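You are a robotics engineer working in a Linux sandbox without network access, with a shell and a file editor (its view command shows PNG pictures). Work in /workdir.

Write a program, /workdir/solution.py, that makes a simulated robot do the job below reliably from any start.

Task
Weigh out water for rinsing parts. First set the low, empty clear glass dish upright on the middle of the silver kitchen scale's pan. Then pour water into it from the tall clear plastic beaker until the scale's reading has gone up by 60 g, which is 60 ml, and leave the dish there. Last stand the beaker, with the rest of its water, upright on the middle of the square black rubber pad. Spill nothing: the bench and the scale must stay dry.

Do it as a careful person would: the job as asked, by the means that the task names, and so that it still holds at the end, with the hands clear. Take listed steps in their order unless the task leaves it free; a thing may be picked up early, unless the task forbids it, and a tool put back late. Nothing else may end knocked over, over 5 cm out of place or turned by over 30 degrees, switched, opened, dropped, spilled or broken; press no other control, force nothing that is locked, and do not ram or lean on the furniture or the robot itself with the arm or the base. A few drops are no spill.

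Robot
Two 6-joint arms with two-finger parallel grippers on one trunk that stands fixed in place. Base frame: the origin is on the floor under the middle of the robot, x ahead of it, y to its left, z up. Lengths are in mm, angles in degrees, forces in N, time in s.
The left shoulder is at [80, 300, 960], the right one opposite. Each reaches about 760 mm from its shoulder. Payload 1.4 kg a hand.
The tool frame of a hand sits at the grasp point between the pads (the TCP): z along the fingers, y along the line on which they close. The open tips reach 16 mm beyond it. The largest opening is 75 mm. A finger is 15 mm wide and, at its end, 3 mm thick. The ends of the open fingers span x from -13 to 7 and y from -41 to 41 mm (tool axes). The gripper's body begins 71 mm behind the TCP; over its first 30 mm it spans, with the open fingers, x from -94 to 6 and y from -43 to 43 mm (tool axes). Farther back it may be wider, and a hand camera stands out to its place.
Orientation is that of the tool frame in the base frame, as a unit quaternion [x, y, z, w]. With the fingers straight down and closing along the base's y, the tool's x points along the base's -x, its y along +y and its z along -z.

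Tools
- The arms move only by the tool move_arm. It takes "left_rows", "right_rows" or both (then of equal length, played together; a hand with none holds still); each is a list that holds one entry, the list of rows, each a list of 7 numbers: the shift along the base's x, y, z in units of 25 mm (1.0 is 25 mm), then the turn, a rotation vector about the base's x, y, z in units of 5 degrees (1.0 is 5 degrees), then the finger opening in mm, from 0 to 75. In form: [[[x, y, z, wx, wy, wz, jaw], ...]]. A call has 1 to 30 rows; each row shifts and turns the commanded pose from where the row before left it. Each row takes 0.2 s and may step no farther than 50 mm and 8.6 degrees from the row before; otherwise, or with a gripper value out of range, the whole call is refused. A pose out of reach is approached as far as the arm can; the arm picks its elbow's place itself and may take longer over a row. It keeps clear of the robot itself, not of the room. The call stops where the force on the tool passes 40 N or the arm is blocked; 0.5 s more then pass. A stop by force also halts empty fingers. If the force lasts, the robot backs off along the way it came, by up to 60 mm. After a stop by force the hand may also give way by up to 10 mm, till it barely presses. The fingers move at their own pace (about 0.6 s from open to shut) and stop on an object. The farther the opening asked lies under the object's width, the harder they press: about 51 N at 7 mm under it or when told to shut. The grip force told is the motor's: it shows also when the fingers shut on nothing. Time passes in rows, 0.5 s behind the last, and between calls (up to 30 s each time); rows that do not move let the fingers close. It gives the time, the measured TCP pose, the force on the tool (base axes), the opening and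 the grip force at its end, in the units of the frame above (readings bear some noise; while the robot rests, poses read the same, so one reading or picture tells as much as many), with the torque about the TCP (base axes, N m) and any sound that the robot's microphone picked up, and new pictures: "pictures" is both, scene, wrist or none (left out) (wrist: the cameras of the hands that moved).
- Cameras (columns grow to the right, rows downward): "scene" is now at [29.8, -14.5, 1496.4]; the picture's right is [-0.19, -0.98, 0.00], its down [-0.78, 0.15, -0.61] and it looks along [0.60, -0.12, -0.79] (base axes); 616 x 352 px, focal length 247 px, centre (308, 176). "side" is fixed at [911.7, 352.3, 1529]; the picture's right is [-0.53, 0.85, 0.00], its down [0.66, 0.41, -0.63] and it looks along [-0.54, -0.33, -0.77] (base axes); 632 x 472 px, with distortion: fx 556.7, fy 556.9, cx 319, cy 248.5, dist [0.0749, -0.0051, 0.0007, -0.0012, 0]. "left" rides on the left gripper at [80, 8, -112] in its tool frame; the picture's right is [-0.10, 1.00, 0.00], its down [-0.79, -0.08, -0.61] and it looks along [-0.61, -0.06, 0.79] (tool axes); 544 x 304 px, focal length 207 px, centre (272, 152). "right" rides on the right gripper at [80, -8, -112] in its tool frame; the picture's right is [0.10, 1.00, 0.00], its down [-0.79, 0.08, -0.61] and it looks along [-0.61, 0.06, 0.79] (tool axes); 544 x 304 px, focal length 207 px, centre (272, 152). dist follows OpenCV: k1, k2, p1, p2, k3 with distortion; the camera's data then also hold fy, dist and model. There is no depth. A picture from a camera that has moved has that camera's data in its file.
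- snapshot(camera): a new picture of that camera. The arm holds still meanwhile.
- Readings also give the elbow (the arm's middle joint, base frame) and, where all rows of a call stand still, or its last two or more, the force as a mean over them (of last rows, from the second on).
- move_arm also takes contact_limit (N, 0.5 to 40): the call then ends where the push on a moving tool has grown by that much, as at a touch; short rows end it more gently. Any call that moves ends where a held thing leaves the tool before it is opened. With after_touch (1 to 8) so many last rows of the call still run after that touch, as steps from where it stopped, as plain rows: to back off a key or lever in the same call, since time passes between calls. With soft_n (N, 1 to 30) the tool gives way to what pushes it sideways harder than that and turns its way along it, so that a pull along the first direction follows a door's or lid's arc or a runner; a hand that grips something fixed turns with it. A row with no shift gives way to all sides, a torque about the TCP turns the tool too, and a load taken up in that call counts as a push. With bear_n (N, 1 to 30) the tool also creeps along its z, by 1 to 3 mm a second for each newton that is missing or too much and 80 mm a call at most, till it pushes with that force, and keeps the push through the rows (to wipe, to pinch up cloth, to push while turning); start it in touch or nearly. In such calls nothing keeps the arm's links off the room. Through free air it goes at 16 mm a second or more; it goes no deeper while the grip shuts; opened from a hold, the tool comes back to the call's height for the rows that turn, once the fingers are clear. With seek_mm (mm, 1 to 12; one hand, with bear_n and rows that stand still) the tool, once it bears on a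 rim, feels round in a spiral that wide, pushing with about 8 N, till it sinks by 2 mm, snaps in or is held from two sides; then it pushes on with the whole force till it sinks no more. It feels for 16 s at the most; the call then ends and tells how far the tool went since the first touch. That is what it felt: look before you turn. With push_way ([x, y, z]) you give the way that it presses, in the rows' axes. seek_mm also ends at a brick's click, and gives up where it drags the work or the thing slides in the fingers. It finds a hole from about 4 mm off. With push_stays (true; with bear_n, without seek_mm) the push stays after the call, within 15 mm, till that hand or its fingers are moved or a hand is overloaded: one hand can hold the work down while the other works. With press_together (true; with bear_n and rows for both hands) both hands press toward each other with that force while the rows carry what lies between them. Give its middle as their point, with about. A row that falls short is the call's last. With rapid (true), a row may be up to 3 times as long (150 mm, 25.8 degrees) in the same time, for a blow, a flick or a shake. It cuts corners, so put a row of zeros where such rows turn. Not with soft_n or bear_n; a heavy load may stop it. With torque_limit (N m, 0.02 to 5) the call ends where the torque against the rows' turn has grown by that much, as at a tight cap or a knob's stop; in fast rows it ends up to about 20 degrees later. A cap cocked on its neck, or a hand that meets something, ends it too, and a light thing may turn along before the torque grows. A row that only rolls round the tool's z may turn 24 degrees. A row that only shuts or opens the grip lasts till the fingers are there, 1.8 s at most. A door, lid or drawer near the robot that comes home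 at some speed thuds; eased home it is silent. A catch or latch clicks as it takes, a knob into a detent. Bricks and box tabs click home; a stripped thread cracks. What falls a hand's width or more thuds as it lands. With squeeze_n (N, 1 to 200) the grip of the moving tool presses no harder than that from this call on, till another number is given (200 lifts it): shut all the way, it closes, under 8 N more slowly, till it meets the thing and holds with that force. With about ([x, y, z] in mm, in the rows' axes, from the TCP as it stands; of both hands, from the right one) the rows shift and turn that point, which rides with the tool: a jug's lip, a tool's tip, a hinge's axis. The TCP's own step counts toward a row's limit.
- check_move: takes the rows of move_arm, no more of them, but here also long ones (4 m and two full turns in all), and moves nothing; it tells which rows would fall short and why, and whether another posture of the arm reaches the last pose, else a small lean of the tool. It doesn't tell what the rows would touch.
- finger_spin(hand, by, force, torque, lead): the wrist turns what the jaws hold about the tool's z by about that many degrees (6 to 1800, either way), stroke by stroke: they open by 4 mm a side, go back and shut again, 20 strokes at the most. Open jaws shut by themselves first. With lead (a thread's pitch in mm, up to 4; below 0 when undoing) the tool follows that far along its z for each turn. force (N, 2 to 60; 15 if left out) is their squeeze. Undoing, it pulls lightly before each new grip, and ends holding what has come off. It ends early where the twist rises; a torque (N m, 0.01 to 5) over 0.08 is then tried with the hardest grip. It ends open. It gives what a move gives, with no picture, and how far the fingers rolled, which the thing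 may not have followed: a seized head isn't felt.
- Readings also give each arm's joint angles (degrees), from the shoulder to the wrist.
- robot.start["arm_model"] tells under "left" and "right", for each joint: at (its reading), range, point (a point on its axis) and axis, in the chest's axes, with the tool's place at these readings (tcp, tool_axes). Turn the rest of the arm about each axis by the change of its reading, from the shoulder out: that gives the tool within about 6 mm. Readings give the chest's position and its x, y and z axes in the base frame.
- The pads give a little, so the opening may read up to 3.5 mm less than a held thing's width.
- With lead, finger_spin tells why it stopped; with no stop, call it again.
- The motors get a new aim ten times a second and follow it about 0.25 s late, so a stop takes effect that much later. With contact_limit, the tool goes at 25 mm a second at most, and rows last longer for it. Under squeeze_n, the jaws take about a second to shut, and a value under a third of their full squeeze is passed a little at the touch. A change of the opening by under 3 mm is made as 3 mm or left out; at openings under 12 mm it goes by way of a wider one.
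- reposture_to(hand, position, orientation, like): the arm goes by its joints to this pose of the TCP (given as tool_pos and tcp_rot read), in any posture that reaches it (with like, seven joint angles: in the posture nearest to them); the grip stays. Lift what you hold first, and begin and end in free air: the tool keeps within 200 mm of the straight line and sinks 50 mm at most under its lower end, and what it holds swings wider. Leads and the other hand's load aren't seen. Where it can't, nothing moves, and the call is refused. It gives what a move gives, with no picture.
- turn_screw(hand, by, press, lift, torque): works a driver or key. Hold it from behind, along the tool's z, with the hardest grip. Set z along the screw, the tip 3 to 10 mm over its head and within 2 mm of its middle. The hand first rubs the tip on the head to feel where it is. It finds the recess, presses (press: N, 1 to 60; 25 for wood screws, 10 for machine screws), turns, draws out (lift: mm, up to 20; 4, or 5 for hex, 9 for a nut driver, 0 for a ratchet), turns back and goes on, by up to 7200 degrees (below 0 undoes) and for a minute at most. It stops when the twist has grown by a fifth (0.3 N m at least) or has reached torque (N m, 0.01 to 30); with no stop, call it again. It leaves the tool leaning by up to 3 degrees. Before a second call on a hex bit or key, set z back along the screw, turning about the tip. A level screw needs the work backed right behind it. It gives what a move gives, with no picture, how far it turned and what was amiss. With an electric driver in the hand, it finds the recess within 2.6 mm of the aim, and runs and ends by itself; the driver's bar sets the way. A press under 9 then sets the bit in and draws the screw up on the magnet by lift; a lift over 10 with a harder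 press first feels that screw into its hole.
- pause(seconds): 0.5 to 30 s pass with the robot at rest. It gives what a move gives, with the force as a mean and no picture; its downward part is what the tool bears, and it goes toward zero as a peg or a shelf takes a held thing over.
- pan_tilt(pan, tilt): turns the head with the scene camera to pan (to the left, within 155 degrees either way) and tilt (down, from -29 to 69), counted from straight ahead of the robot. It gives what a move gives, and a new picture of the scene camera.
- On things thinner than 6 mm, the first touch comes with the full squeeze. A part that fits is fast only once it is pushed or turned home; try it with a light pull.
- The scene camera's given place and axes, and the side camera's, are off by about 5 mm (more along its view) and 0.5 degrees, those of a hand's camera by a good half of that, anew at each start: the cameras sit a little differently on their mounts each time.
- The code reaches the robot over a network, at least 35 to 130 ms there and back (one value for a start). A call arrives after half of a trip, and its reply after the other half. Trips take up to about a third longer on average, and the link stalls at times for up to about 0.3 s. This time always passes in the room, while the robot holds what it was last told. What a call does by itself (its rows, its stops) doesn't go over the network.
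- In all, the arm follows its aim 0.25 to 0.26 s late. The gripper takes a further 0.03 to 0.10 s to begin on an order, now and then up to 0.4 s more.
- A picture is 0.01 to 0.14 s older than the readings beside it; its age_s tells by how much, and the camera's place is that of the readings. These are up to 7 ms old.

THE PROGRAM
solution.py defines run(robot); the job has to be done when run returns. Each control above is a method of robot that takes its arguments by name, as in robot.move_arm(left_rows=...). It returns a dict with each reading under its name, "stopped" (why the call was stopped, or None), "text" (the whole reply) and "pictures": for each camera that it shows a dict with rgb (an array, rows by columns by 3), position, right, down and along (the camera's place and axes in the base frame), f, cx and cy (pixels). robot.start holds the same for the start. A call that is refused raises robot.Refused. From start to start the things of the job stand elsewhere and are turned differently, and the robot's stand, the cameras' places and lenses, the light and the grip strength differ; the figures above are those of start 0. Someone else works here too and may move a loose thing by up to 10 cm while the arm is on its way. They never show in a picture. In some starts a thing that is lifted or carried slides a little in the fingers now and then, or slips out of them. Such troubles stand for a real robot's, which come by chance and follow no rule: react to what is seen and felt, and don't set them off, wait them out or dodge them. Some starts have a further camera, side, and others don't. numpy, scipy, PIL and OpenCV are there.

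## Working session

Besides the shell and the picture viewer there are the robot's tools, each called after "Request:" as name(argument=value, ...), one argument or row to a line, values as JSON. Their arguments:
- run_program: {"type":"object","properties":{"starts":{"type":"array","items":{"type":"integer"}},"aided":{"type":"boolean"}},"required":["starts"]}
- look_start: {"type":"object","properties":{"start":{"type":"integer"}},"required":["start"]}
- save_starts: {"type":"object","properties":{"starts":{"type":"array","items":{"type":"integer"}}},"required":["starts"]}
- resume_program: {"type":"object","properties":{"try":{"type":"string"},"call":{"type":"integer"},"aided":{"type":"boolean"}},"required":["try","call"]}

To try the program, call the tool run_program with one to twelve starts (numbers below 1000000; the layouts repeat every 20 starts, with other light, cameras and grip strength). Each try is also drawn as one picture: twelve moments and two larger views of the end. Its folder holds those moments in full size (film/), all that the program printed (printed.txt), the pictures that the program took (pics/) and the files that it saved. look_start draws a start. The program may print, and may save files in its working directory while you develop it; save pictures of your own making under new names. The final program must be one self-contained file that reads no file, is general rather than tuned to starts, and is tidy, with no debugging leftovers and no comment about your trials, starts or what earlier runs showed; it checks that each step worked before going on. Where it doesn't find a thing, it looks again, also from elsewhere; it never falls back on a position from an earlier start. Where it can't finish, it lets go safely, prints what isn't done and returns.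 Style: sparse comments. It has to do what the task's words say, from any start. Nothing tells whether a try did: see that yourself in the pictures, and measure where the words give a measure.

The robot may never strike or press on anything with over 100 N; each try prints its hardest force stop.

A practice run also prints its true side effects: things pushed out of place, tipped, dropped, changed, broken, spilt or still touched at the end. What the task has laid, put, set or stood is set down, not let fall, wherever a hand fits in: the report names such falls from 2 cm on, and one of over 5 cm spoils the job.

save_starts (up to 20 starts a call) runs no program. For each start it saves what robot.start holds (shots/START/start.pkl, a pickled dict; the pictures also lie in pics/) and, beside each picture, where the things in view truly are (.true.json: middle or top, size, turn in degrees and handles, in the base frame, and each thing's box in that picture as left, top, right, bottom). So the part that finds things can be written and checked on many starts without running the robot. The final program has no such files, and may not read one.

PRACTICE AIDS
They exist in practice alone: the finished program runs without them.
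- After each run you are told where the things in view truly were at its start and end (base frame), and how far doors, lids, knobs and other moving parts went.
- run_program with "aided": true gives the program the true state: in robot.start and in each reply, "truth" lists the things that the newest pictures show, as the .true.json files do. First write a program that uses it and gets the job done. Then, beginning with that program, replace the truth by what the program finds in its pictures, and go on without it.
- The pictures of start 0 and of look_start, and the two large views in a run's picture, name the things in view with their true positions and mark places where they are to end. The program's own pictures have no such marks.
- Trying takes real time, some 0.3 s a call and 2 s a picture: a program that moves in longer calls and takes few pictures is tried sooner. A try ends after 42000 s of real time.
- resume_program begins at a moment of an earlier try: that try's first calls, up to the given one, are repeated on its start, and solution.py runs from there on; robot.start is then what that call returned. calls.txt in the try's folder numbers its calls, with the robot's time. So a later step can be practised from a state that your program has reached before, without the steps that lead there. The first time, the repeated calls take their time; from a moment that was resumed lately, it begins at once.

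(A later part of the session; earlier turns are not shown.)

```bash
cd /workdir && cat src/c_arm.py src/d_display.py src/e_glass.py
```

```text
def finger_edges():
    outer = np.array([(6.5, 38.9, 15.8), (6.5, 44.1, -12.9), (6.5, 60.6, -52.0)])
    lines = [(outer[0], outer[1]), (outer[1], outer[2]), (np.array([-40.5, 37.5, -33.5]), np.array([-4.5, 37.5, 17.9]))]
    edges = []
    for side, (a, b) in itertools.product((1, -1), lines):
        a, b = a * [1, side, 1], b * [1, side, 1]
        tangent = side * (a - b) / np.linalg.norm(a - b)
        edges.append(Edge(a + np.linspace(0.1, 0.9, 14)[:, None] * (b - a), np.tile(tangent, (14, 1)), 1, -1, None))
    return edges


def hand_hulls(opening):
    """Convex parts of the hand, in its tool frame."""
    w = opening / 2
    finger = np.array([(7, w, 16), (-8, w, 16), (7, w + 2, 16), (7, w + 23, -52), (7, w + 23, -78), (7, w, -78),
                       (-62, w, -65), (-62, w + 20, -65)])
    body = np.array([(x, y, z) for x in (7, -94) for y in (-43, 43) for z in (-71, -110)] +
                    [(7, y, -62) for y in (-43, 43)], float)
    return [finger, finger * [1, -1, 1], body]


class Arm:
    """One arm. Its poses are true ones: the readings, corrected by what its camera has shown."""
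    # Joint offsets, shift of the base, shift and turn of the camera on its mount.
    ERROR_SPREAD = [1.2, 2.0, 2.5, 3.0, 2.0, 1.5, 3, 3, 3, 2.5, 2.5, 2.5, 0.3, 0.3, 0.3]
    # Friction makes each joint trail its command by about this many degrees.
    TRAIL = np.array([0.22, 0.6, 0.5, 0.42, 0.25, 0.22])
    # Degrees by which each joint gives under a newton millimetre.
    GIVE = np.array([1, 1, 1, 6, 6, 6]) * 1e-3

    def __init__(self, robot, side, survey):
        self.robot, self.side, self.survey = robot, side, survey
        self.outward = 1 if side == "left" else -1
        self.chain = Chain(robot.start, side)
        self.part = survey.add(self.ERROR_SPREAD)
        self.take(robot.start)
        self.jaw, self.weight, self.weight_at = OPEN, 0.0, np.zeros(3)
        self.forget_aim()
        camera = View(robot.start["pictures"][side]).camera
        self.mount = Pose(self.aim.R.T @ (camera.p - self.aim.p), self.aim.R.T @ camera.R)

    def take(self, reply):
        self.q = np.array(reply[self.side + "_joint angles"])[Chain.USED]
        self.opening = reply[self.side + "_gripper_width"]

    def forget_aim(self):
        self.aim, self.q_goal, self.q_sent = self.chain.forward(self.q), self.q, self.q
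        self.lead, self.trim = np.zeros(6), np.zeros(6)

    @property
    def errors(self):
        return self.survey.x[self.part]

    @property
    def pose(self):
        return self.pose_at(self.q)

    @property
    def goal(self):
        return self.pose_at(self.q_goal)

    def pose_at(self, q, errors=None):
        errors = self.errors if errors is None else errors
        return shifted(self.chain.forward(q + errors[:6]), errors[6:9])

    def mount_with(self, errors):
        return Pose(self.mount.p + errors[9:12], turn(errors[12:15]) @ self.mount.R)

    def camera_with(self, errors):
        pose, mount = self.pose_at(self.q, errors), self.mount_with(errors)
        return Pose(pose.p + pose.R @ mount.p, pose.R @ mount.R)

    def bearing(self, point):
        return azimuth(point[:2] - self.chain.points[0, :2])

    def distance(self, points):
        return np.linalg.norm((points - self.chain.points[0])[..., :2], axis=-1)

    def joints_for(self, pose, seed=None):
        q = self.chain.inverse(shifted(pose, -self.errors[6:9]), seed)
        return None if q is None else q - self.errors[:6]

    def slack(self, q):
        """Degrees left to the nearest joint stop or to a straight elbow."""
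        if q is None:
            return -1.0
        return min((q - self.chain.low).min(), (self.chain.high - q).min(), (min(q[2], q[2] + self.errors[2]) - 22) / 2)

    def least_slack(self, poses):
        q, least = None, np.inf
        for pose in poses:
            q = self.joints_for(pose, q)
            least = min(least, self.slack(q))
            if least < 0:
                break
        return least

    def reaches(self, poses):
        return self.least_slack(poses) > 4

    def view_from(self, picture):
        view = View(picture)
        for hull in hand_hulls(self.opening):
            view.hide(hull, camera=self.mount_with(self.errors))
        view.camera = self.camera_with(self.errors)
        return view

    def calibrate(self, view):
        return self.survey.update(view, lambda x: self.camera_with(x[self.part]))

    def calibrate_mount(self, picture):
        view, survey = View(picture), self.survey

        def placer(v):
            mount = self.mount_with((survey.x + v)[self.part])
            return lambda _, points: view.project(points, mount)

        v, doubt, good, seen = fit_edges(view, placer, finger_edges(), 0 * survey.x, survey.doubt, (10, 6, 4, 3, 2))
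        if good > 0.6 * seen:
            survey.x, survey.doubt = survey.x + v, doubt

    def sag(self, q):
        pose, points, axes = self.chain.links(q)
        return -self.weight * self.GIVE * np.cross(axes, pose.p + pose.R @ self.weight_at - points)[:, 2]

    def bear(self, weight):
        """Takes a weight up, or hands it over to what the held thing stands on."""
        self.weight = weight
        self.play([self.q_goal] * 2)

    def play(self, joints, **options):
        """Runs through joint targets, a row each, and leads each joint by what it would trail."""
        rows = []
        for self.q_goal in joints:
            q = self.q_goal + self.trim - self.sag(self.q_goal)
            self.lead, self.q_sent = np.clip(self.lead + 4 * (q - self.q_sent), -self.TRAIL, self.TRAIL), q
            for aim in between(self.aim, self.chain.forward(q + self.lead), 48, 8.2):
                rows.append(np.r_[(aim.p - self.aim.p) / 25, turn_between(self.aim.R, aim.R) / 5, self.jaw].tolist())
                self.aim = aim
        for first in range(0, len(rows), 30):
            reply = self.robot.move_arm(**{self.side + "_rows": [rows[first:first + 30]]}, pictures="none", **options)
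            self.take(reply)
            if reply["stopped"] or "out of reach" in reply["text"]:
                self.forget_aim()
                raise Trouble(f"the {self.side} arm stopped: {reply['stopped'] or 'out of reach'}")

    def move(self, *poses, step=30.0, swing=6.0, **options):
        """Straight lines through the poses."""
        joints = [self.q_goal]
        for pose in along([self.goal, *poses], step, swing):
            joints.append(self.joints_for(pose, joints[-1]))
            if joints[-1] is None:
                raise Trouble(f"the {self.side} arm can't reach that far")
        self.play(joints[1:], **options)

    def swing_to(self, pose):
        """By the joints, for free air."""
        start, end = self.q_goal, self.joints_for(pose)
        count = max(len(between(self.goal, pose, 35, 6)), int(np.abs(end - start).max() / 8))
        self.trim = np.zeros(6)
        self.play(np.linspace(start, end, count + 1)[1:])

    def settle(self, within=1.5, tries=4):
        for _ in range(tries):
            pose, goal = self.pose, self.goal
            if max(np.linalg.norm(pose.p - goal.p), 2 * np.linalg.norm(turn_between(pose.R, goal.R))) < within:
                break
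            self.trim = np.clip(self.trim + self.q_goal - self.q, -2.5, 2.5)
            self.play([self.q_goal])

    def set_jaw(self, opening, rows=3, **options):
        self.jaw = float(opening)
        self.play([self.q_goal] * rows, **options)

    def look(self):
        return self.view_from(self.robot.snapshot(camera=self.side)["pictures"][self.side])


# The display's digits and its "g", at one character to the millimetre.
FONT = """
|           |           |           |           |           |           |
|   .:++:.  |    .:::   |   .:+++.  |   .:++:.  |      .::. | .::++++::.|
|  .+#####: |  .:+##+.  |  :+#####: | .:+#####: |     .+##: | .+#+++##+.|
| .:#:..+#+.| .:+###+.  | .+#:..+##.| :++:..+##.|    .:###: | .++:    . |
| .++.  .##.| .:::+#:.  | .++.  .+#:| .+:.  .##.|    :+###: | .++.      |
| :#+.  .+#:|    .+#:.  |       .+#:|       .+#.|   .+::+#: | :++:      |
| :#+.  .+#:|    .+#+.  |      .:#+.|     ..:+:.|  .:+..+#: | :###+++:. |
| :#:   .+#:|    .+#:.  |     .:++: |   .:+#+:. |  :+: .+#: | :###+###+.|
| :#+   .+#:|    .+#:.  |    .:#+:. |    .+##+. | .+:   +#: | .::.. :##:|
| :#+   .+#:|    .+#:.  |   .+#+:   |      .:##.|.:+:  .+#: |       .+#+|
|.:#+.  .+#:|    .+#:.  |  .+++.    |       .+#:|:+##+++###+|        +#+|
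| .##.  .++.|    .+#:   | .:#:.     |.:+:   .+#:|.:++++####+| .:.   .+#+|
| .+#+..+#:.|  ...+#+.. |.:##+......|.:##:..:##:|      .+#: |.:##: .:#+.|
|  .#####+. | :+#######:| :########:| .+######:.|      .+#: |..+###+##: |
|   .:++:.  | .:+++:+++:| .:::::::::|  .:+++::. |      .:+. |  .:+++:.. |
|           |           |           |           |           |           |
|           |           |           |           |           |
|   ..:+:.  |.:++++++++:|  ..:+++.  |   .:+::.  |  .:+++.:+:|
|  .:+####: |.:########+| .:+#+###+.| .:+####+. | .+#+:++##+|
|  :++..+#+.|  .....+##:| :++:  :##:| .++:..+#+.| :#+.  :##:|
| .++:   ...|       :++.| :#+.  .+#:| :#+.  .##.|.+#:   .+#:|
| :++.      |      .++: | :##.  .+#:| :#:   .+#:|.+#:    +#:|
| :#+.::+:  |     .+#:. |  :#+..:+:.| :#+   .+#:|.+#:    :#:|
| :##++###+.|     :#+.  |  .+####+. | :##:  :##:|.+#:   .+#:|
| :##:..:##:|    .+#:   | .:++::##: | .+##+++##:| +#+.  .+#:|
| :#+.  .+#:|    :##.   | :++.  .##:|  .:++::##:| :##+::+##:|
|.:#+.  .+#:|   .+#+.   |.+#:    +#+|       .+#.|  :##+::+#:|
| :#+.  .+#:|   .+#:    |.+#:   .+#+|....   .++.|    ..  +#:|
| .+#+. :++.|   :##:    |.:##.  .+#:|.:##:..+#:.| ...   .+#:|
|  .+####+:.|  .:##.    | .+##+++#+.| .+#####+. | :##:..:#+.|
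|   .:++:.. |   .::.    |  .:+++::. |  .:++::.  |  :###+++. |
|           |           |           |           |   .....   |
"""
DISPLAY = np.array([-86.0, 0.0])


def font_glyphs():
    lines = [line.split("|")[1:-1] for line in FONT.strip().splitlines()]
    pictures = [*zip(*lines[:16]), *zip(*lines[16:])]
    return [cv2.resize(np.float32([[" .:+#".index(c) for c in row] for row in picture]), None, fx=2, fy=2)
            for picture in pictures]


def read_display(view, scale):
    """The grams that the scale shows in a view, or None where they are not plain to read."""
    up, right = np.meshgrid(np.arange(22, -22, -0.5), np.arange(-42, 42, 0.5), indexing="ij")
    grey = sample(view.rgb.mean(-1), view.project(scale.to_world(DISPLAY + np.stack([up, -right], -1)) + 1.5 * Z))
    ink = cv2.GaussianBlur(1 - grey / (1 + cv2.morphologyEx(grey, cv2.MORPH_CLOSE, np.ones((15, 15)))), (0, 0), 0.8)
    fits = np.array([cv2.dilate(cv2.matchTemplate(ink, glyph, cv2.TM_CCOEFF_NORMED), np.ones((3, 3)))
                     for glyph in font_glyphs()])
    # Each digit's fit, moved to where the "g" stands for the last, second last and third last digit.
    slots = np.array([np.roll(fits[:10], (7, offset), (1, 2)) for offset in (34, 57, 79)])
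    totals = fits[10] + np.cumsum(slots.max(1) - 0.65, 0)
    last, row, column = np.unravel_index(totals.argmax(), totals.shape)
    scores = slots[last::-1, :, row, column]
    ranked = np.sort(scores)
    read_display.last = (fits[10, row, column].round(2), ranked[:, -1].round(2), (ranked[:, -1] - ranked[:, -2]).round(2))
    if min(fits[10, row, column], ranked[:, -1].min()) < 0.75 or (ranked[:, -1] - ranked[:, -2]).min() < 0.02:
        return None
    return int("".join(map(str, scores.argmax(1))))


def looks_wooden(rgb):
    red, green, blue = np.moveaxis(rgb, -1, 0)
    return (red > 0.95 * green) & (green > 1.15 * blue) & (green - blue > red - green)


def edge_field(view, blur):
    """For each pixel the direction of its edge, as a doubled angle, scaled by how plain the edge is."""
    image = cv2.GaussianBlur(np.log(view.rgb + 25), (0, 0), blur)
    dx, dy = cv2.Sobel(image, -1, 1, 0), cv2.Sobel(image, -1, 0, 1)
    tensor = np.stack([dy * dy - dx * dx, -2 * dx * dy, dx * dx + dy * dy], -1).sum(2)
    tensor = cv2.GaussianBlur(tensor, (0, 0), blur)
    field = tensor[..., :2] / (tensor[..., 2:] + 4 * np.median(tensor[..., 2]))
    return np.dstack([field, looks_wooden(view.rgb), np.ones_like(view.free)]) * view.free[..., None]


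def outline(vessel, eyes):
    """Points and tangents of the rim, the foot's front and the two sides, as seen from each of the eyes."""
    radius = vessel.radius - 1.4
    graze = np.arccos(np.minimum(radius / np.linalg.norm(eyes[:, :2], axis=1), 1))[:, None]
    rim = np.tile((np.arange(32) + 0.5) * np.pi / 16, (len(eyes), 1))
    angles = np.hstack([rim, graze * np.linspace(-0.85, 0.85, 16), graze * np.repeat([1, -1], 10)])
    angles += np.arctan2(eyes[:, 1:2], eyes[:, :1])
    heights = np.r_[np.full(32, vessel.height), np.full(16, 3), np.tile(np.linspace(0.1, 0.92, 10) * vessel.height, 2)]
    cos, sin, upright = np.cos(angles), np.sin(angles), np.arange(68) >= 48
    points = np.stack([radius * cos, radius * sin, heights + 0 * cos], -1)
    return points, np.where(upright[:, None], Z, np.stack([-sin, cos, 0 * cos], -1))


def outline_match(view, field, vessel, bases, R=np.eye(3)):
    """For each base: how well the picture's edges follow the vessel's outline, and the share of it in view."""
    points, tangents = outline(vessel, (view.camera.p - bases) @ R)
    points = bases[:, None] + points @ R.T
    pixels = view.project(points)
    du, dv = np.moveaxis(view.project(points + tangents @ R.T) - pixels, -1, 0)
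    a, b, _, seen = np.moveaxis(sample(field, pixels), -1, 0)
    follows = (a * (du * du - dv * dv) + 2 * b * du * dv) / (du * du + dv * dv + 1e-9)
    # A jar with a wooden lid has much the same outline.
    lid = sample(field, view.project(bases[:, None] + circle(20, vessel.height, 6)[0] @ R.T))[..., 2]
    return follows.mean(1) - 0.35 * lid.mean(1), seen.mean(1)


def lattice(xs, ys, zs=(0.0,)):
    return np.stack(np.meshgrid(xs, ys, zs), -1).reshape(-1, 3)


def around(reach, step):
    return np.arange(-reach, reach + step / 2, step)


def match_scores(views, vessel, bases, R=np.eye(3), blur=0.7):
    """How plainly the views show the vessel at each base: about 0.6 where it is, under 0.4 elsewhere."""
    follows, seen = np.sum([outline_match(view, edge_field(view, blur), vessel, bases, R) for view in views], 0)
    return follows / np.maximum(seen, 0.7 * len(views) ** 0.75)


def find_standing(view, vessel, expected, surface, reach=130, least=0.32):
    """The foot of an upright vessel near where it is expected, or None. Farther off it has to be plainer."""
    base = expected
    for shifts in (around(reach, 2), around(2, 0.5)):
        bases = base + lattice(shifts, shifts)
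        bases[:, 2] = surface(bases)
        margins = match_scores([view], vessel, bases) - np.where(np.linalg.norm(bases - expected, axis=1) < 15, least, 0.47)
        base = bases[margins.argmax()]
    find_standing.last = round(margins.max(), 2)
    return base if margins.max() > 0 else None


def find_held(view, vessel, hand, planned, last):
    """The hold as the hand's own camera shows it. The last one stands where the view is not plain."""
    R = hand.R @ planned.R.T
    slides = lattice(around(12, 2), around(4, 1), np.arange(-7, vessel.height + 10 - planned.p[2]))
    holds = planned.p + slides
    scores = match_scores([view], vessel, hand.p - holds @ R.T, R)
    scores -= slides[:, :2] ** 2 @ [0.0005, 0.002] + np.interp(holds[:, 2] - last.p[2], [-12, -4, 4, 8], [0.08, 0, 0, 0.02])
    find_held.last = round(scores.max(), 2)
    find_held.other = round(scores[np.abs(holds[:,2]-holds[scores.argmax(),2])>8].max(initial=0), 2)
    return Pose(holds[scores.argmax()], planned.R) if scores.max() > 0.25 else last
```

```bash
cd /workdir && cat src/f_plan.py src/g_pour.py dev_head.py sm.py pv.py mk.sh
```

```text
SAFE_Z = BENCH + 165.0
LIFT = 36.0
Plan = namedtuple("Plan", "merit arm hold yaw")


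def hand_points(opening):
    cube = np.array([87.0, 0, -121]) + np.array(list(itertools.product((-12, 12), (-21, 21), (-12, 12))))
    stalk = np.array([(87.0, 0, -121), (-10.0, 0, -135)])
    return np.vstack([np.linspace(a, b, 4) for hull in [*hand_hulls(opening), cube, stalk]
                      for a, b in itertools.combinations(hull, 2)])


def holds_for(vessel):
    """Poses of the hand in the vessel's frame: the dish is taken by its wall, the beaker from the side."""
    if vessel is DISH:
        return [Pose(np.array([0, side * (DISH.radius - 2.5), DISH.height - 8]), tool_turn(0, pitch))
                for pitch in (50, 56, 42, 61, 33, 22) for side in (1, -1)]
    return [Pose(53.0 * Z, tool_turn(0, 62)), Pose(63.0 * Z, tool_turn(0, 66))]


def hand_for(hold, base, yaw):
    spin = turn(Z * yaw)
    return Pose(base + spin @ hold.p, spin @ hold.R)


def way_in(vessel, hold, base, yaw):
    """From a pose that has the vessel in view to the one that grips it."""
    steps = [(55, 48), (0, 38), (0, 0)] if vessel is DISH else [(72, 16), (56, 0), (0, 0)]
    return [hand_for(hold, base - back * heading(yaw) + up * Z, yaw) for back, up in steps]


def above(pose):
    """A pose at a safe height, drawn back along the hand's heading."""
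    rise = max(SAFE_Z - pose.p[2], 0)
    return shifted(pose, rise * (Z - 0.3 * heading(azimuth(pose.R[:, 2]))))


def look_pose(arm, target, height=SAFE_Z):
    """The steepest view of a point that the arm reaches, with the point clear of the fingers."""
    yaw = arm.bearing(target)
    for pitch in range(15, 65, 5):
        R = tool_turn(yaw, pitch)
        camera = R @ arm.mount.p
        back = (height + camera[2] - target[2]) * np.tan(np.radians(pitch + 17))
        pose = Pose(np.r_[(target - back * heading(yaw) - camera)[:2], height], R)
        if arm.reaches([pose]):
            return pose
    raise GiveUp("a thing stands out of the arm's reach")


def looks_green(rgb):
    return (rgb[..., 1] > 1.15 * rgb[..., 0]) & (rgb[..., 1] > 0.92 * rgb[..., 2])


class Bench:
    """What stands where, and how much room that leaves."""

    def __init__(self, survey):
        self.scale = Flat(survey, (220, 170), 20, PAN_TOP - 1, looks_grey, True)
        self.pad = Flat(survey, (153, 153), 4, BENCH + 1, looks_black, False, 3)
        self.mat = Flat(survey, (160, 250), 10, BENCH + 2, looks_salmon, True)
        self.at, self.front, self.clutter_gap = {}, None, None

    @property
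    def pan(self):
        return self.scale.to_world(PAN_MIDDLE) + Z

    def flat_for(self, vessel):
        return self.scale if vessel is DISH else self.pad

    def place_for(self, vessel):
        return self.pan if vessel is DISH else self.pad.to_world()

    def surface(self, points):
        return np.where(self.scale.gap(points) < 0, PAN_TOP, BENCH + (self.pad.gap(points) < 0))

    def map_clutter(self, view):
        """Whatever is neither bare bench nor a known thing counts as an obstacle."""
        for vessel, base in self.at.items():
            view.hide(base + np.vstack([circle(vessel.radius + 4, z)[0] for z in (0, vessel.height)]), 2)
        grid = bench_grid(BENCH)
        pixels = view.project(grid)
        green = looks_green(sample(view.rgb, pixels) + 5)
        self.front = GRID_X[np.argmax(green.mean(1) > 0.3)]
        clutter = ~green & (sample(view.free, pixels) > 0.5) & (grid[..., 0] > self.front + 20)
        for flat in (self.scale, self.pad, self.mat):
            if flat.found:
                clutter &= flat.gap(grid) > 10 + flat.top - BENCH
        clutter = cv2.morphologyEx(clutter.astype(np.uint8), cv2.MORPH_OPEN, np.ones((4, 4)))
        self.clutter_gap = CELL * cv2.distanceTransform(1 - clutter, cv2.DIST_L2, 3)

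    def room(self, points, moved):
        """The least gap, in mm, between the points and all things but the vessel that is moved."""
        gaps = [points[:, 2] - BENCH, np.maximum(self.scale.gap(points), points[:, 2] - PAN_TOP - 2)]
        for vessel, base in self.at.items():
            if vessel is not moved:
                gaps.append(np.maximum(np.linalg.norm((points - base)[:, :2], axis=1) - vessel.radius,
                                       points[:, 2] - base[2] - vessel.height))
        # The clutter map is rough, so it only ever weighs against a way and rules none out.
        clutter = sample(self.clutter_gap, (points[:, 1::-1] - [GRID_Y[0], GRID_X[0]]) / CELL)
        gaps.append(np.maximum(8.5 + clutter / 4, points[:, 2] - BENCH - 100))
        return min(gap.min() for gap in gaps)

    def merit(self, arm, vessel, poses, points):
        room = min(self.room(pose.p + points @ pose.R.T, vessel) for pose in poses)
        return min(room, 14, 2 * arm.least_slack(poses)) if room > 8 else room

    def best_yaw(self, arm, vessel, hold, base):
        points, best = hand_points(vessel.opening), (0, None)
        for swerve in (0, 8, -8, 18, -18, 30, -30, 45, -45):
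            yaw = arm.bearing(base) + swerve
            poses = way_in(vessel, hold, base, yaw)
            merit = self.merit(arm, vessel, [above(poses[0]), *poses], points) - abs(swerve) / 50
            best = max(best, (merit, yaw), key=lambda option: option[0])
            if best[0] > 13:
                break
        return best

    def way(self, arm, vessel, hold, start, end):
        """Merit and stops (x, y, z, yaw) of a carry. It stays as low as it can and passes in front of the dish."""
        corners = [self.at[DISH] + [-112, y, 0] for y in np.array([-70, 70]) * np.sign(end[1] - start[1])]
        corners = [np.r_[corner, arm.bearing(corner)] for corner in corners
                   if vessel is BEAKER and (corner[1] - start[1]) * (end[1] - corner[1]) > 0]
        body = np.vstack([circle(vessel.radius, z)[0] for z in (0, vessel.height)])
        points, options = np.vstack([hand_points(vessel.opening), (body - hold.p) @ hold.R]), []
        for lift in (LIFT, 75, 115):
            stops = np.array([start, *corners, end])
            stops[:, 2] = BENCH + lift
            poses = [hand_for(hold, stop[:3], stop[3]) for stop in stops]
            options.append((self.merit(arm, vessel, [poses[0], *along(poses, 25)], points), stops))
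            if options[-1][0] > 5:
                break
        return max(options, key=lambda option: option[0])

    def onward(self, arm, vessel, hold, start, end):
        """Merit and stops for carrying a vessel from start (x, y, z, yaw) and setting it down at end."""
        merit, yaw = self.best_yaw(arm, vessel, hold, end)
        if merit <= 7:
            return merit, None
        way_merit, stops = self.way(arm, vessel, hold, start, np.r_[end, yaw])
        return min(merit, way_merit), stops

    def plan(self, arm, vessel, start, end=None):
        """The best way for an arm to take a vessel at start and, if an end is given, to set it down there."""
        best = None
        for hold in holds_for(vessel):
            merit, yaw = self.best_yaw(arm, vessel, hold, start)
            if end is not None and merit > 7:
                merit = min(merit, self.onward(arm, vessel, hold, np.r_[start, yaw], end)[0])
            if merit > (best.merit if best else 7):
                best = Plan(merit, arm, hold, yaw)
                if merit > 13:
                    break
        return best

    def free_spots(self, vessel):
        """Level places to hand a vessel over on. The pad's middle is kept for the beaker's last place."""
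        spots = bench_grid(BENCH)[::5, ::5].reshape(-1, 3)
        edge = vessel.radius + 8
        free = (self.clutter_gap[::5, ::5].ravel() > edge + 20) & (spots[:, 0] > self.front + edge + 10)
        for flat in (self.scale, self.pad, self.mat):
            if flat.found:
                free &= flat.gap(spots) > edge
        spots = list(spots[free]) + ([self.pad.to_world()] if vessel is DISH else [])
        return [spot for spot in spots if all(np.linalg.norm((spot - base)[:2]) > edge + other.radius + 20
                                              for other, base in self.at.items() if other is not vessel)]


# With the grip this far up the beaker, it has slid too far to pour with.
LOOSE_HOLD = 86.0
# A dip gives this share of the water that stands over the lip, less what the brim holds back.
DIP_SHARE, BRIM_ML = 0.68, 6.0
STEEPEST = 88.0
WATCH_WAY = np.array([-40.0, -40.0, 70.0])


def kept_at(tilt):
    """Millilitres that the beaker can hold at a tilt."""
    radius, across = BEAKER.radius - 1.5, np.linspace(-1, 1, 101)
    depth = np.clip(BEAKER.height - 2 - radius * (1 - across) * np.tan(np.radians(tilt)), 0, None)
    return np.pi * radius ** 2 * np.average(depth, weights=np.sqrt(1 - across ** 2)) / 1000


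def tilt_keeping(volume):
    tilts = np.arange(STEEPEST, -0.1, -0.5)
    return float(np.interp(volume, [kept_at(tilt) for tilt in tilts], tilts))


def pour_pose(hold, dish, yaw, tilt):
    """The lip lies over the dish, and the beaker's wall clears the rim. It tips forward and to the right."""
    way = yaw - 60
    inside = np.interp(tilt, [0, 30, 50], [-20, 15, 32])
    over = np.interp(tilt, [0, 30, 50, 60, 70, 80], [54, 56, 48, 38, 30, 23])
    lip = dish + (inside - DISH.radius) * heading(way) + (DISH.height + over) * Z
    upright = hand_for(hold, -BEAKER.radius * heading(way) - BEAKER.height * Z, yaw)
    tip = turn(tilt * heading(way + 90))
    return Pose(lip + tip @ upright.p, tip @ upright.R)


def watch_poses(arm, display):
    """Views of the display from the right, with the hand rolled away from the pouring one."""
    poses = []
    for side, rise, distance, swerve, pitch, roll in ((-105, 46, 185, 22, 76, -102), (-98, 42, 190, 28, 80, -98),
                                                      (-126, 34, 190, -15, 79, -90)):
        camera = display + distance * (np.cos(np.radians(rise)) * heading(side) + np.sin(np.radians(rise)) * Z)
        R = tool_turn(arm.bearing(display) + swerve, pitch, roll)
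        poses.append(Pose(camera - R @ arm.mount.p, R))
    return [pose for pose in poses if arm.reaches([pose])]




import pickle
np.set_printoptions(precision=1, suppress=True, linewidth=200)
_f = open("dbg.txt", "w")
def dbg(*a): print(*a, file=_f, flush=True)
class Spy:
    """Logs every call."""
    def __init__(s, robot):
        s.r = robot; s.start = robot.start; s.log = []; s.truth = {t['name']: t for t in robot.start.get('truth', [])}; s.tag = ''; s.last = robot.start
    def __getattr__(s, name):
        def call(**kw):
            r = getattr(s.r, name)(**kw); s.log.append((s.tag, name, kw, r))
            s.truth.update({t['name']: t for t in r.get('truth', [])})
            if 'left_tool_pos' in r: s.last = r
            ex = [l for l in r['text'].split('\n') if l and not l.startswith(('left_', 'right_', 'chest', 'head', 'clock', 'left joints', 'right joints'))]
            if name == 'move_arm' and (ex or r['stopped']): dbg('   !', len(s.log), r['stopped'], ex)
            return r
        return call
    def dump(s): pickle.dump((s.start, s.log), open('log.pkl', 'wb'))
def state(a, tag):
    r = a.robot.last
    dbg(tag, len(a.robot.log), a.side, 't', r['clock'], 'p', a.pose.p, 'err', a.pose.p - a.goal.p, turn_between(a.goal.R, a.pose.R), 'F', r[a.side + '_ft_force'], 'w', a.opening, r[a.side + '_grasp_force'])
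# sm.py runs... : short summary of dbg.txt
import sys,re,numpy as np
for run in sys.argv[1:]:
    L=open(run+'/dbg.txt').read().split('\n'); out=[]; last={}; mins={}; pul=[]; errs=[]; bad=0
    for l in L:
        m=re.match(r'(dish|beaker) (\d+) held ([\d.-]+) ([\d.-]+) \[(.*?)\]',l)
        e=re.search(r'err \[(.*?)\] tilt (\S+)',l); e=np.array(e[1].split(),float) if e else None
        if m:
            z=float(m[5].split()[2]); mins['held']=min(mins.get('held',9),float(m[3]))
            if m[1] in last and abs(z-last[m[1]])>7: out.append(f'SLIDE {m[1]}@{m[2]} {last[m[1]]:.0f}>{z:.0f}')
            last[m[1]]=z
            if e is not None and (abs(e[2])>6 or np.abs(e[:2]).max()>10): out.append(f'HELDERR@{m[2]} {e}')
        m=re.match(r'(dish|beaker) (\d+) (spot|sure|guess) ([\d.-]+)',l)
        if m:
            mins[m[3]]=min(mins.get(m[3],9),float(m[4]))
            if 'None' in l: out.append(f'NONE {m[1]} {m[3]}@{m[2]} {m[4]}')
            if e is not None and np.abs(e[:2]).max()>11: out.append(f'ERR {m[1]} {m[3]}@{m[2]} {e}')
        if l.startswith('take'): w=l.split(); out.append(f'take {w[1]} {w[2][0]} {w[3]}'); last.pop(w[1],0)
        if l.startswith('pulse'): pul.append(re.search(r'aim (\S+) gain (\S+)',l).expand(r'\2/\1'))
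        if l.startswith(('TROUBLE','aside','POURED','OFF BY','UNDONE','shows')) or (l.startswith('   !') and 'left the tool' not in l) or 'Error' in l or 'GiveUp:' in l: out.append(re.sub(r'\s+',' ',re.sub('stopped in row.*?: |; the commanded.*','',l))[:110])
        if l.startswith('  look') and ' False ' in l: bad+=1
    print('==',run[5:],'|','; '.join(out),'| pulses',' '.join(pul),'| min',mins,'uncal',bad)
# pv.py run ncols scale tag[:i] ... -> v/a.png
import sys,pickle,cv2,numpy as np
st,log=pickle.load(open(sys.argv[1]+'/log.pkl','rb')); nc=int(sys.argv[2]); sc=float(sys.argv[3]); ims=[]
pics=[(i+1,t,n,p) for i,(t,_,_,r) in enumerate(log) for n,p in r.get('pictures',{}).items()]
for a in sys.argv[4:]:
    crop=None
    if '@' in a: a,c=a.split('@'); crop=list(map(int,c.split(',')))
    for i,t,n,p in pics:
        if a==t or a==str(i):
            im=cv2.cvtColor(p['rgb'],cv2.COLOR_RGB2BGR); k=sc
            if n in('left','right'): im=im[::-1,::-1]
            if crop: im=im[crop[1]:crop[3],crop[0]:crop[2]]; k=sc*544/im.shape[1]
            im=cv2.resize(im,None,fx=k,fy=k,interpolation=cv2.INTER_CUBIC); cv2.putText(im,f'{i} {t} {n}',(5,15),0,0.5,(0,255,255),1); ims.append(im)
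h=max(i.shape[0] for i in ims); w=max(i.shape[1] for i in ims)
ims=[np.pad(i,((0,h-i.shape[0]),(0,w-i.shape[1]),(0,0))) for i in ims]
while len(ims)%nc: ims.append(ims[0]*0)
cv2.imwrite('v/a.png',np.vstack([np.hstack(ims[i:i+nc]) for i in range(0,len(ims),nc)]))
#!/bin/bash
cd /workdir; cat src/[a-g]_*.py dev_head.py src/h_job.py > solution.py; python3 -m py_compile solution.py
python3 chk.py
```

```bash
cd /workdir && ls runs/016_start1 runs/016_start1/film && cat runs/016_start1/printed.txt | tail -20; python3 pv.py runs/016_start1 1 1.6 'dish beaker placed' && cp v/a.png v/b.png; python3 pv.py runs/016_start6 1 1.6 'dish beaker placed'
```

```text
runs/016_start1:
calls.txt
dbg.txt
film
film.png
log.pkl
pics
printed.txt
solution.py

runs/016_start1/film:
00_0s.png
01_15s.png
02_29s.png
03_45s.png
04_63s.png
05_76s.png
06_94s.png
07_109s.png
08_131s.png
09_155s.png
10_174s.png
11_199s.png
```

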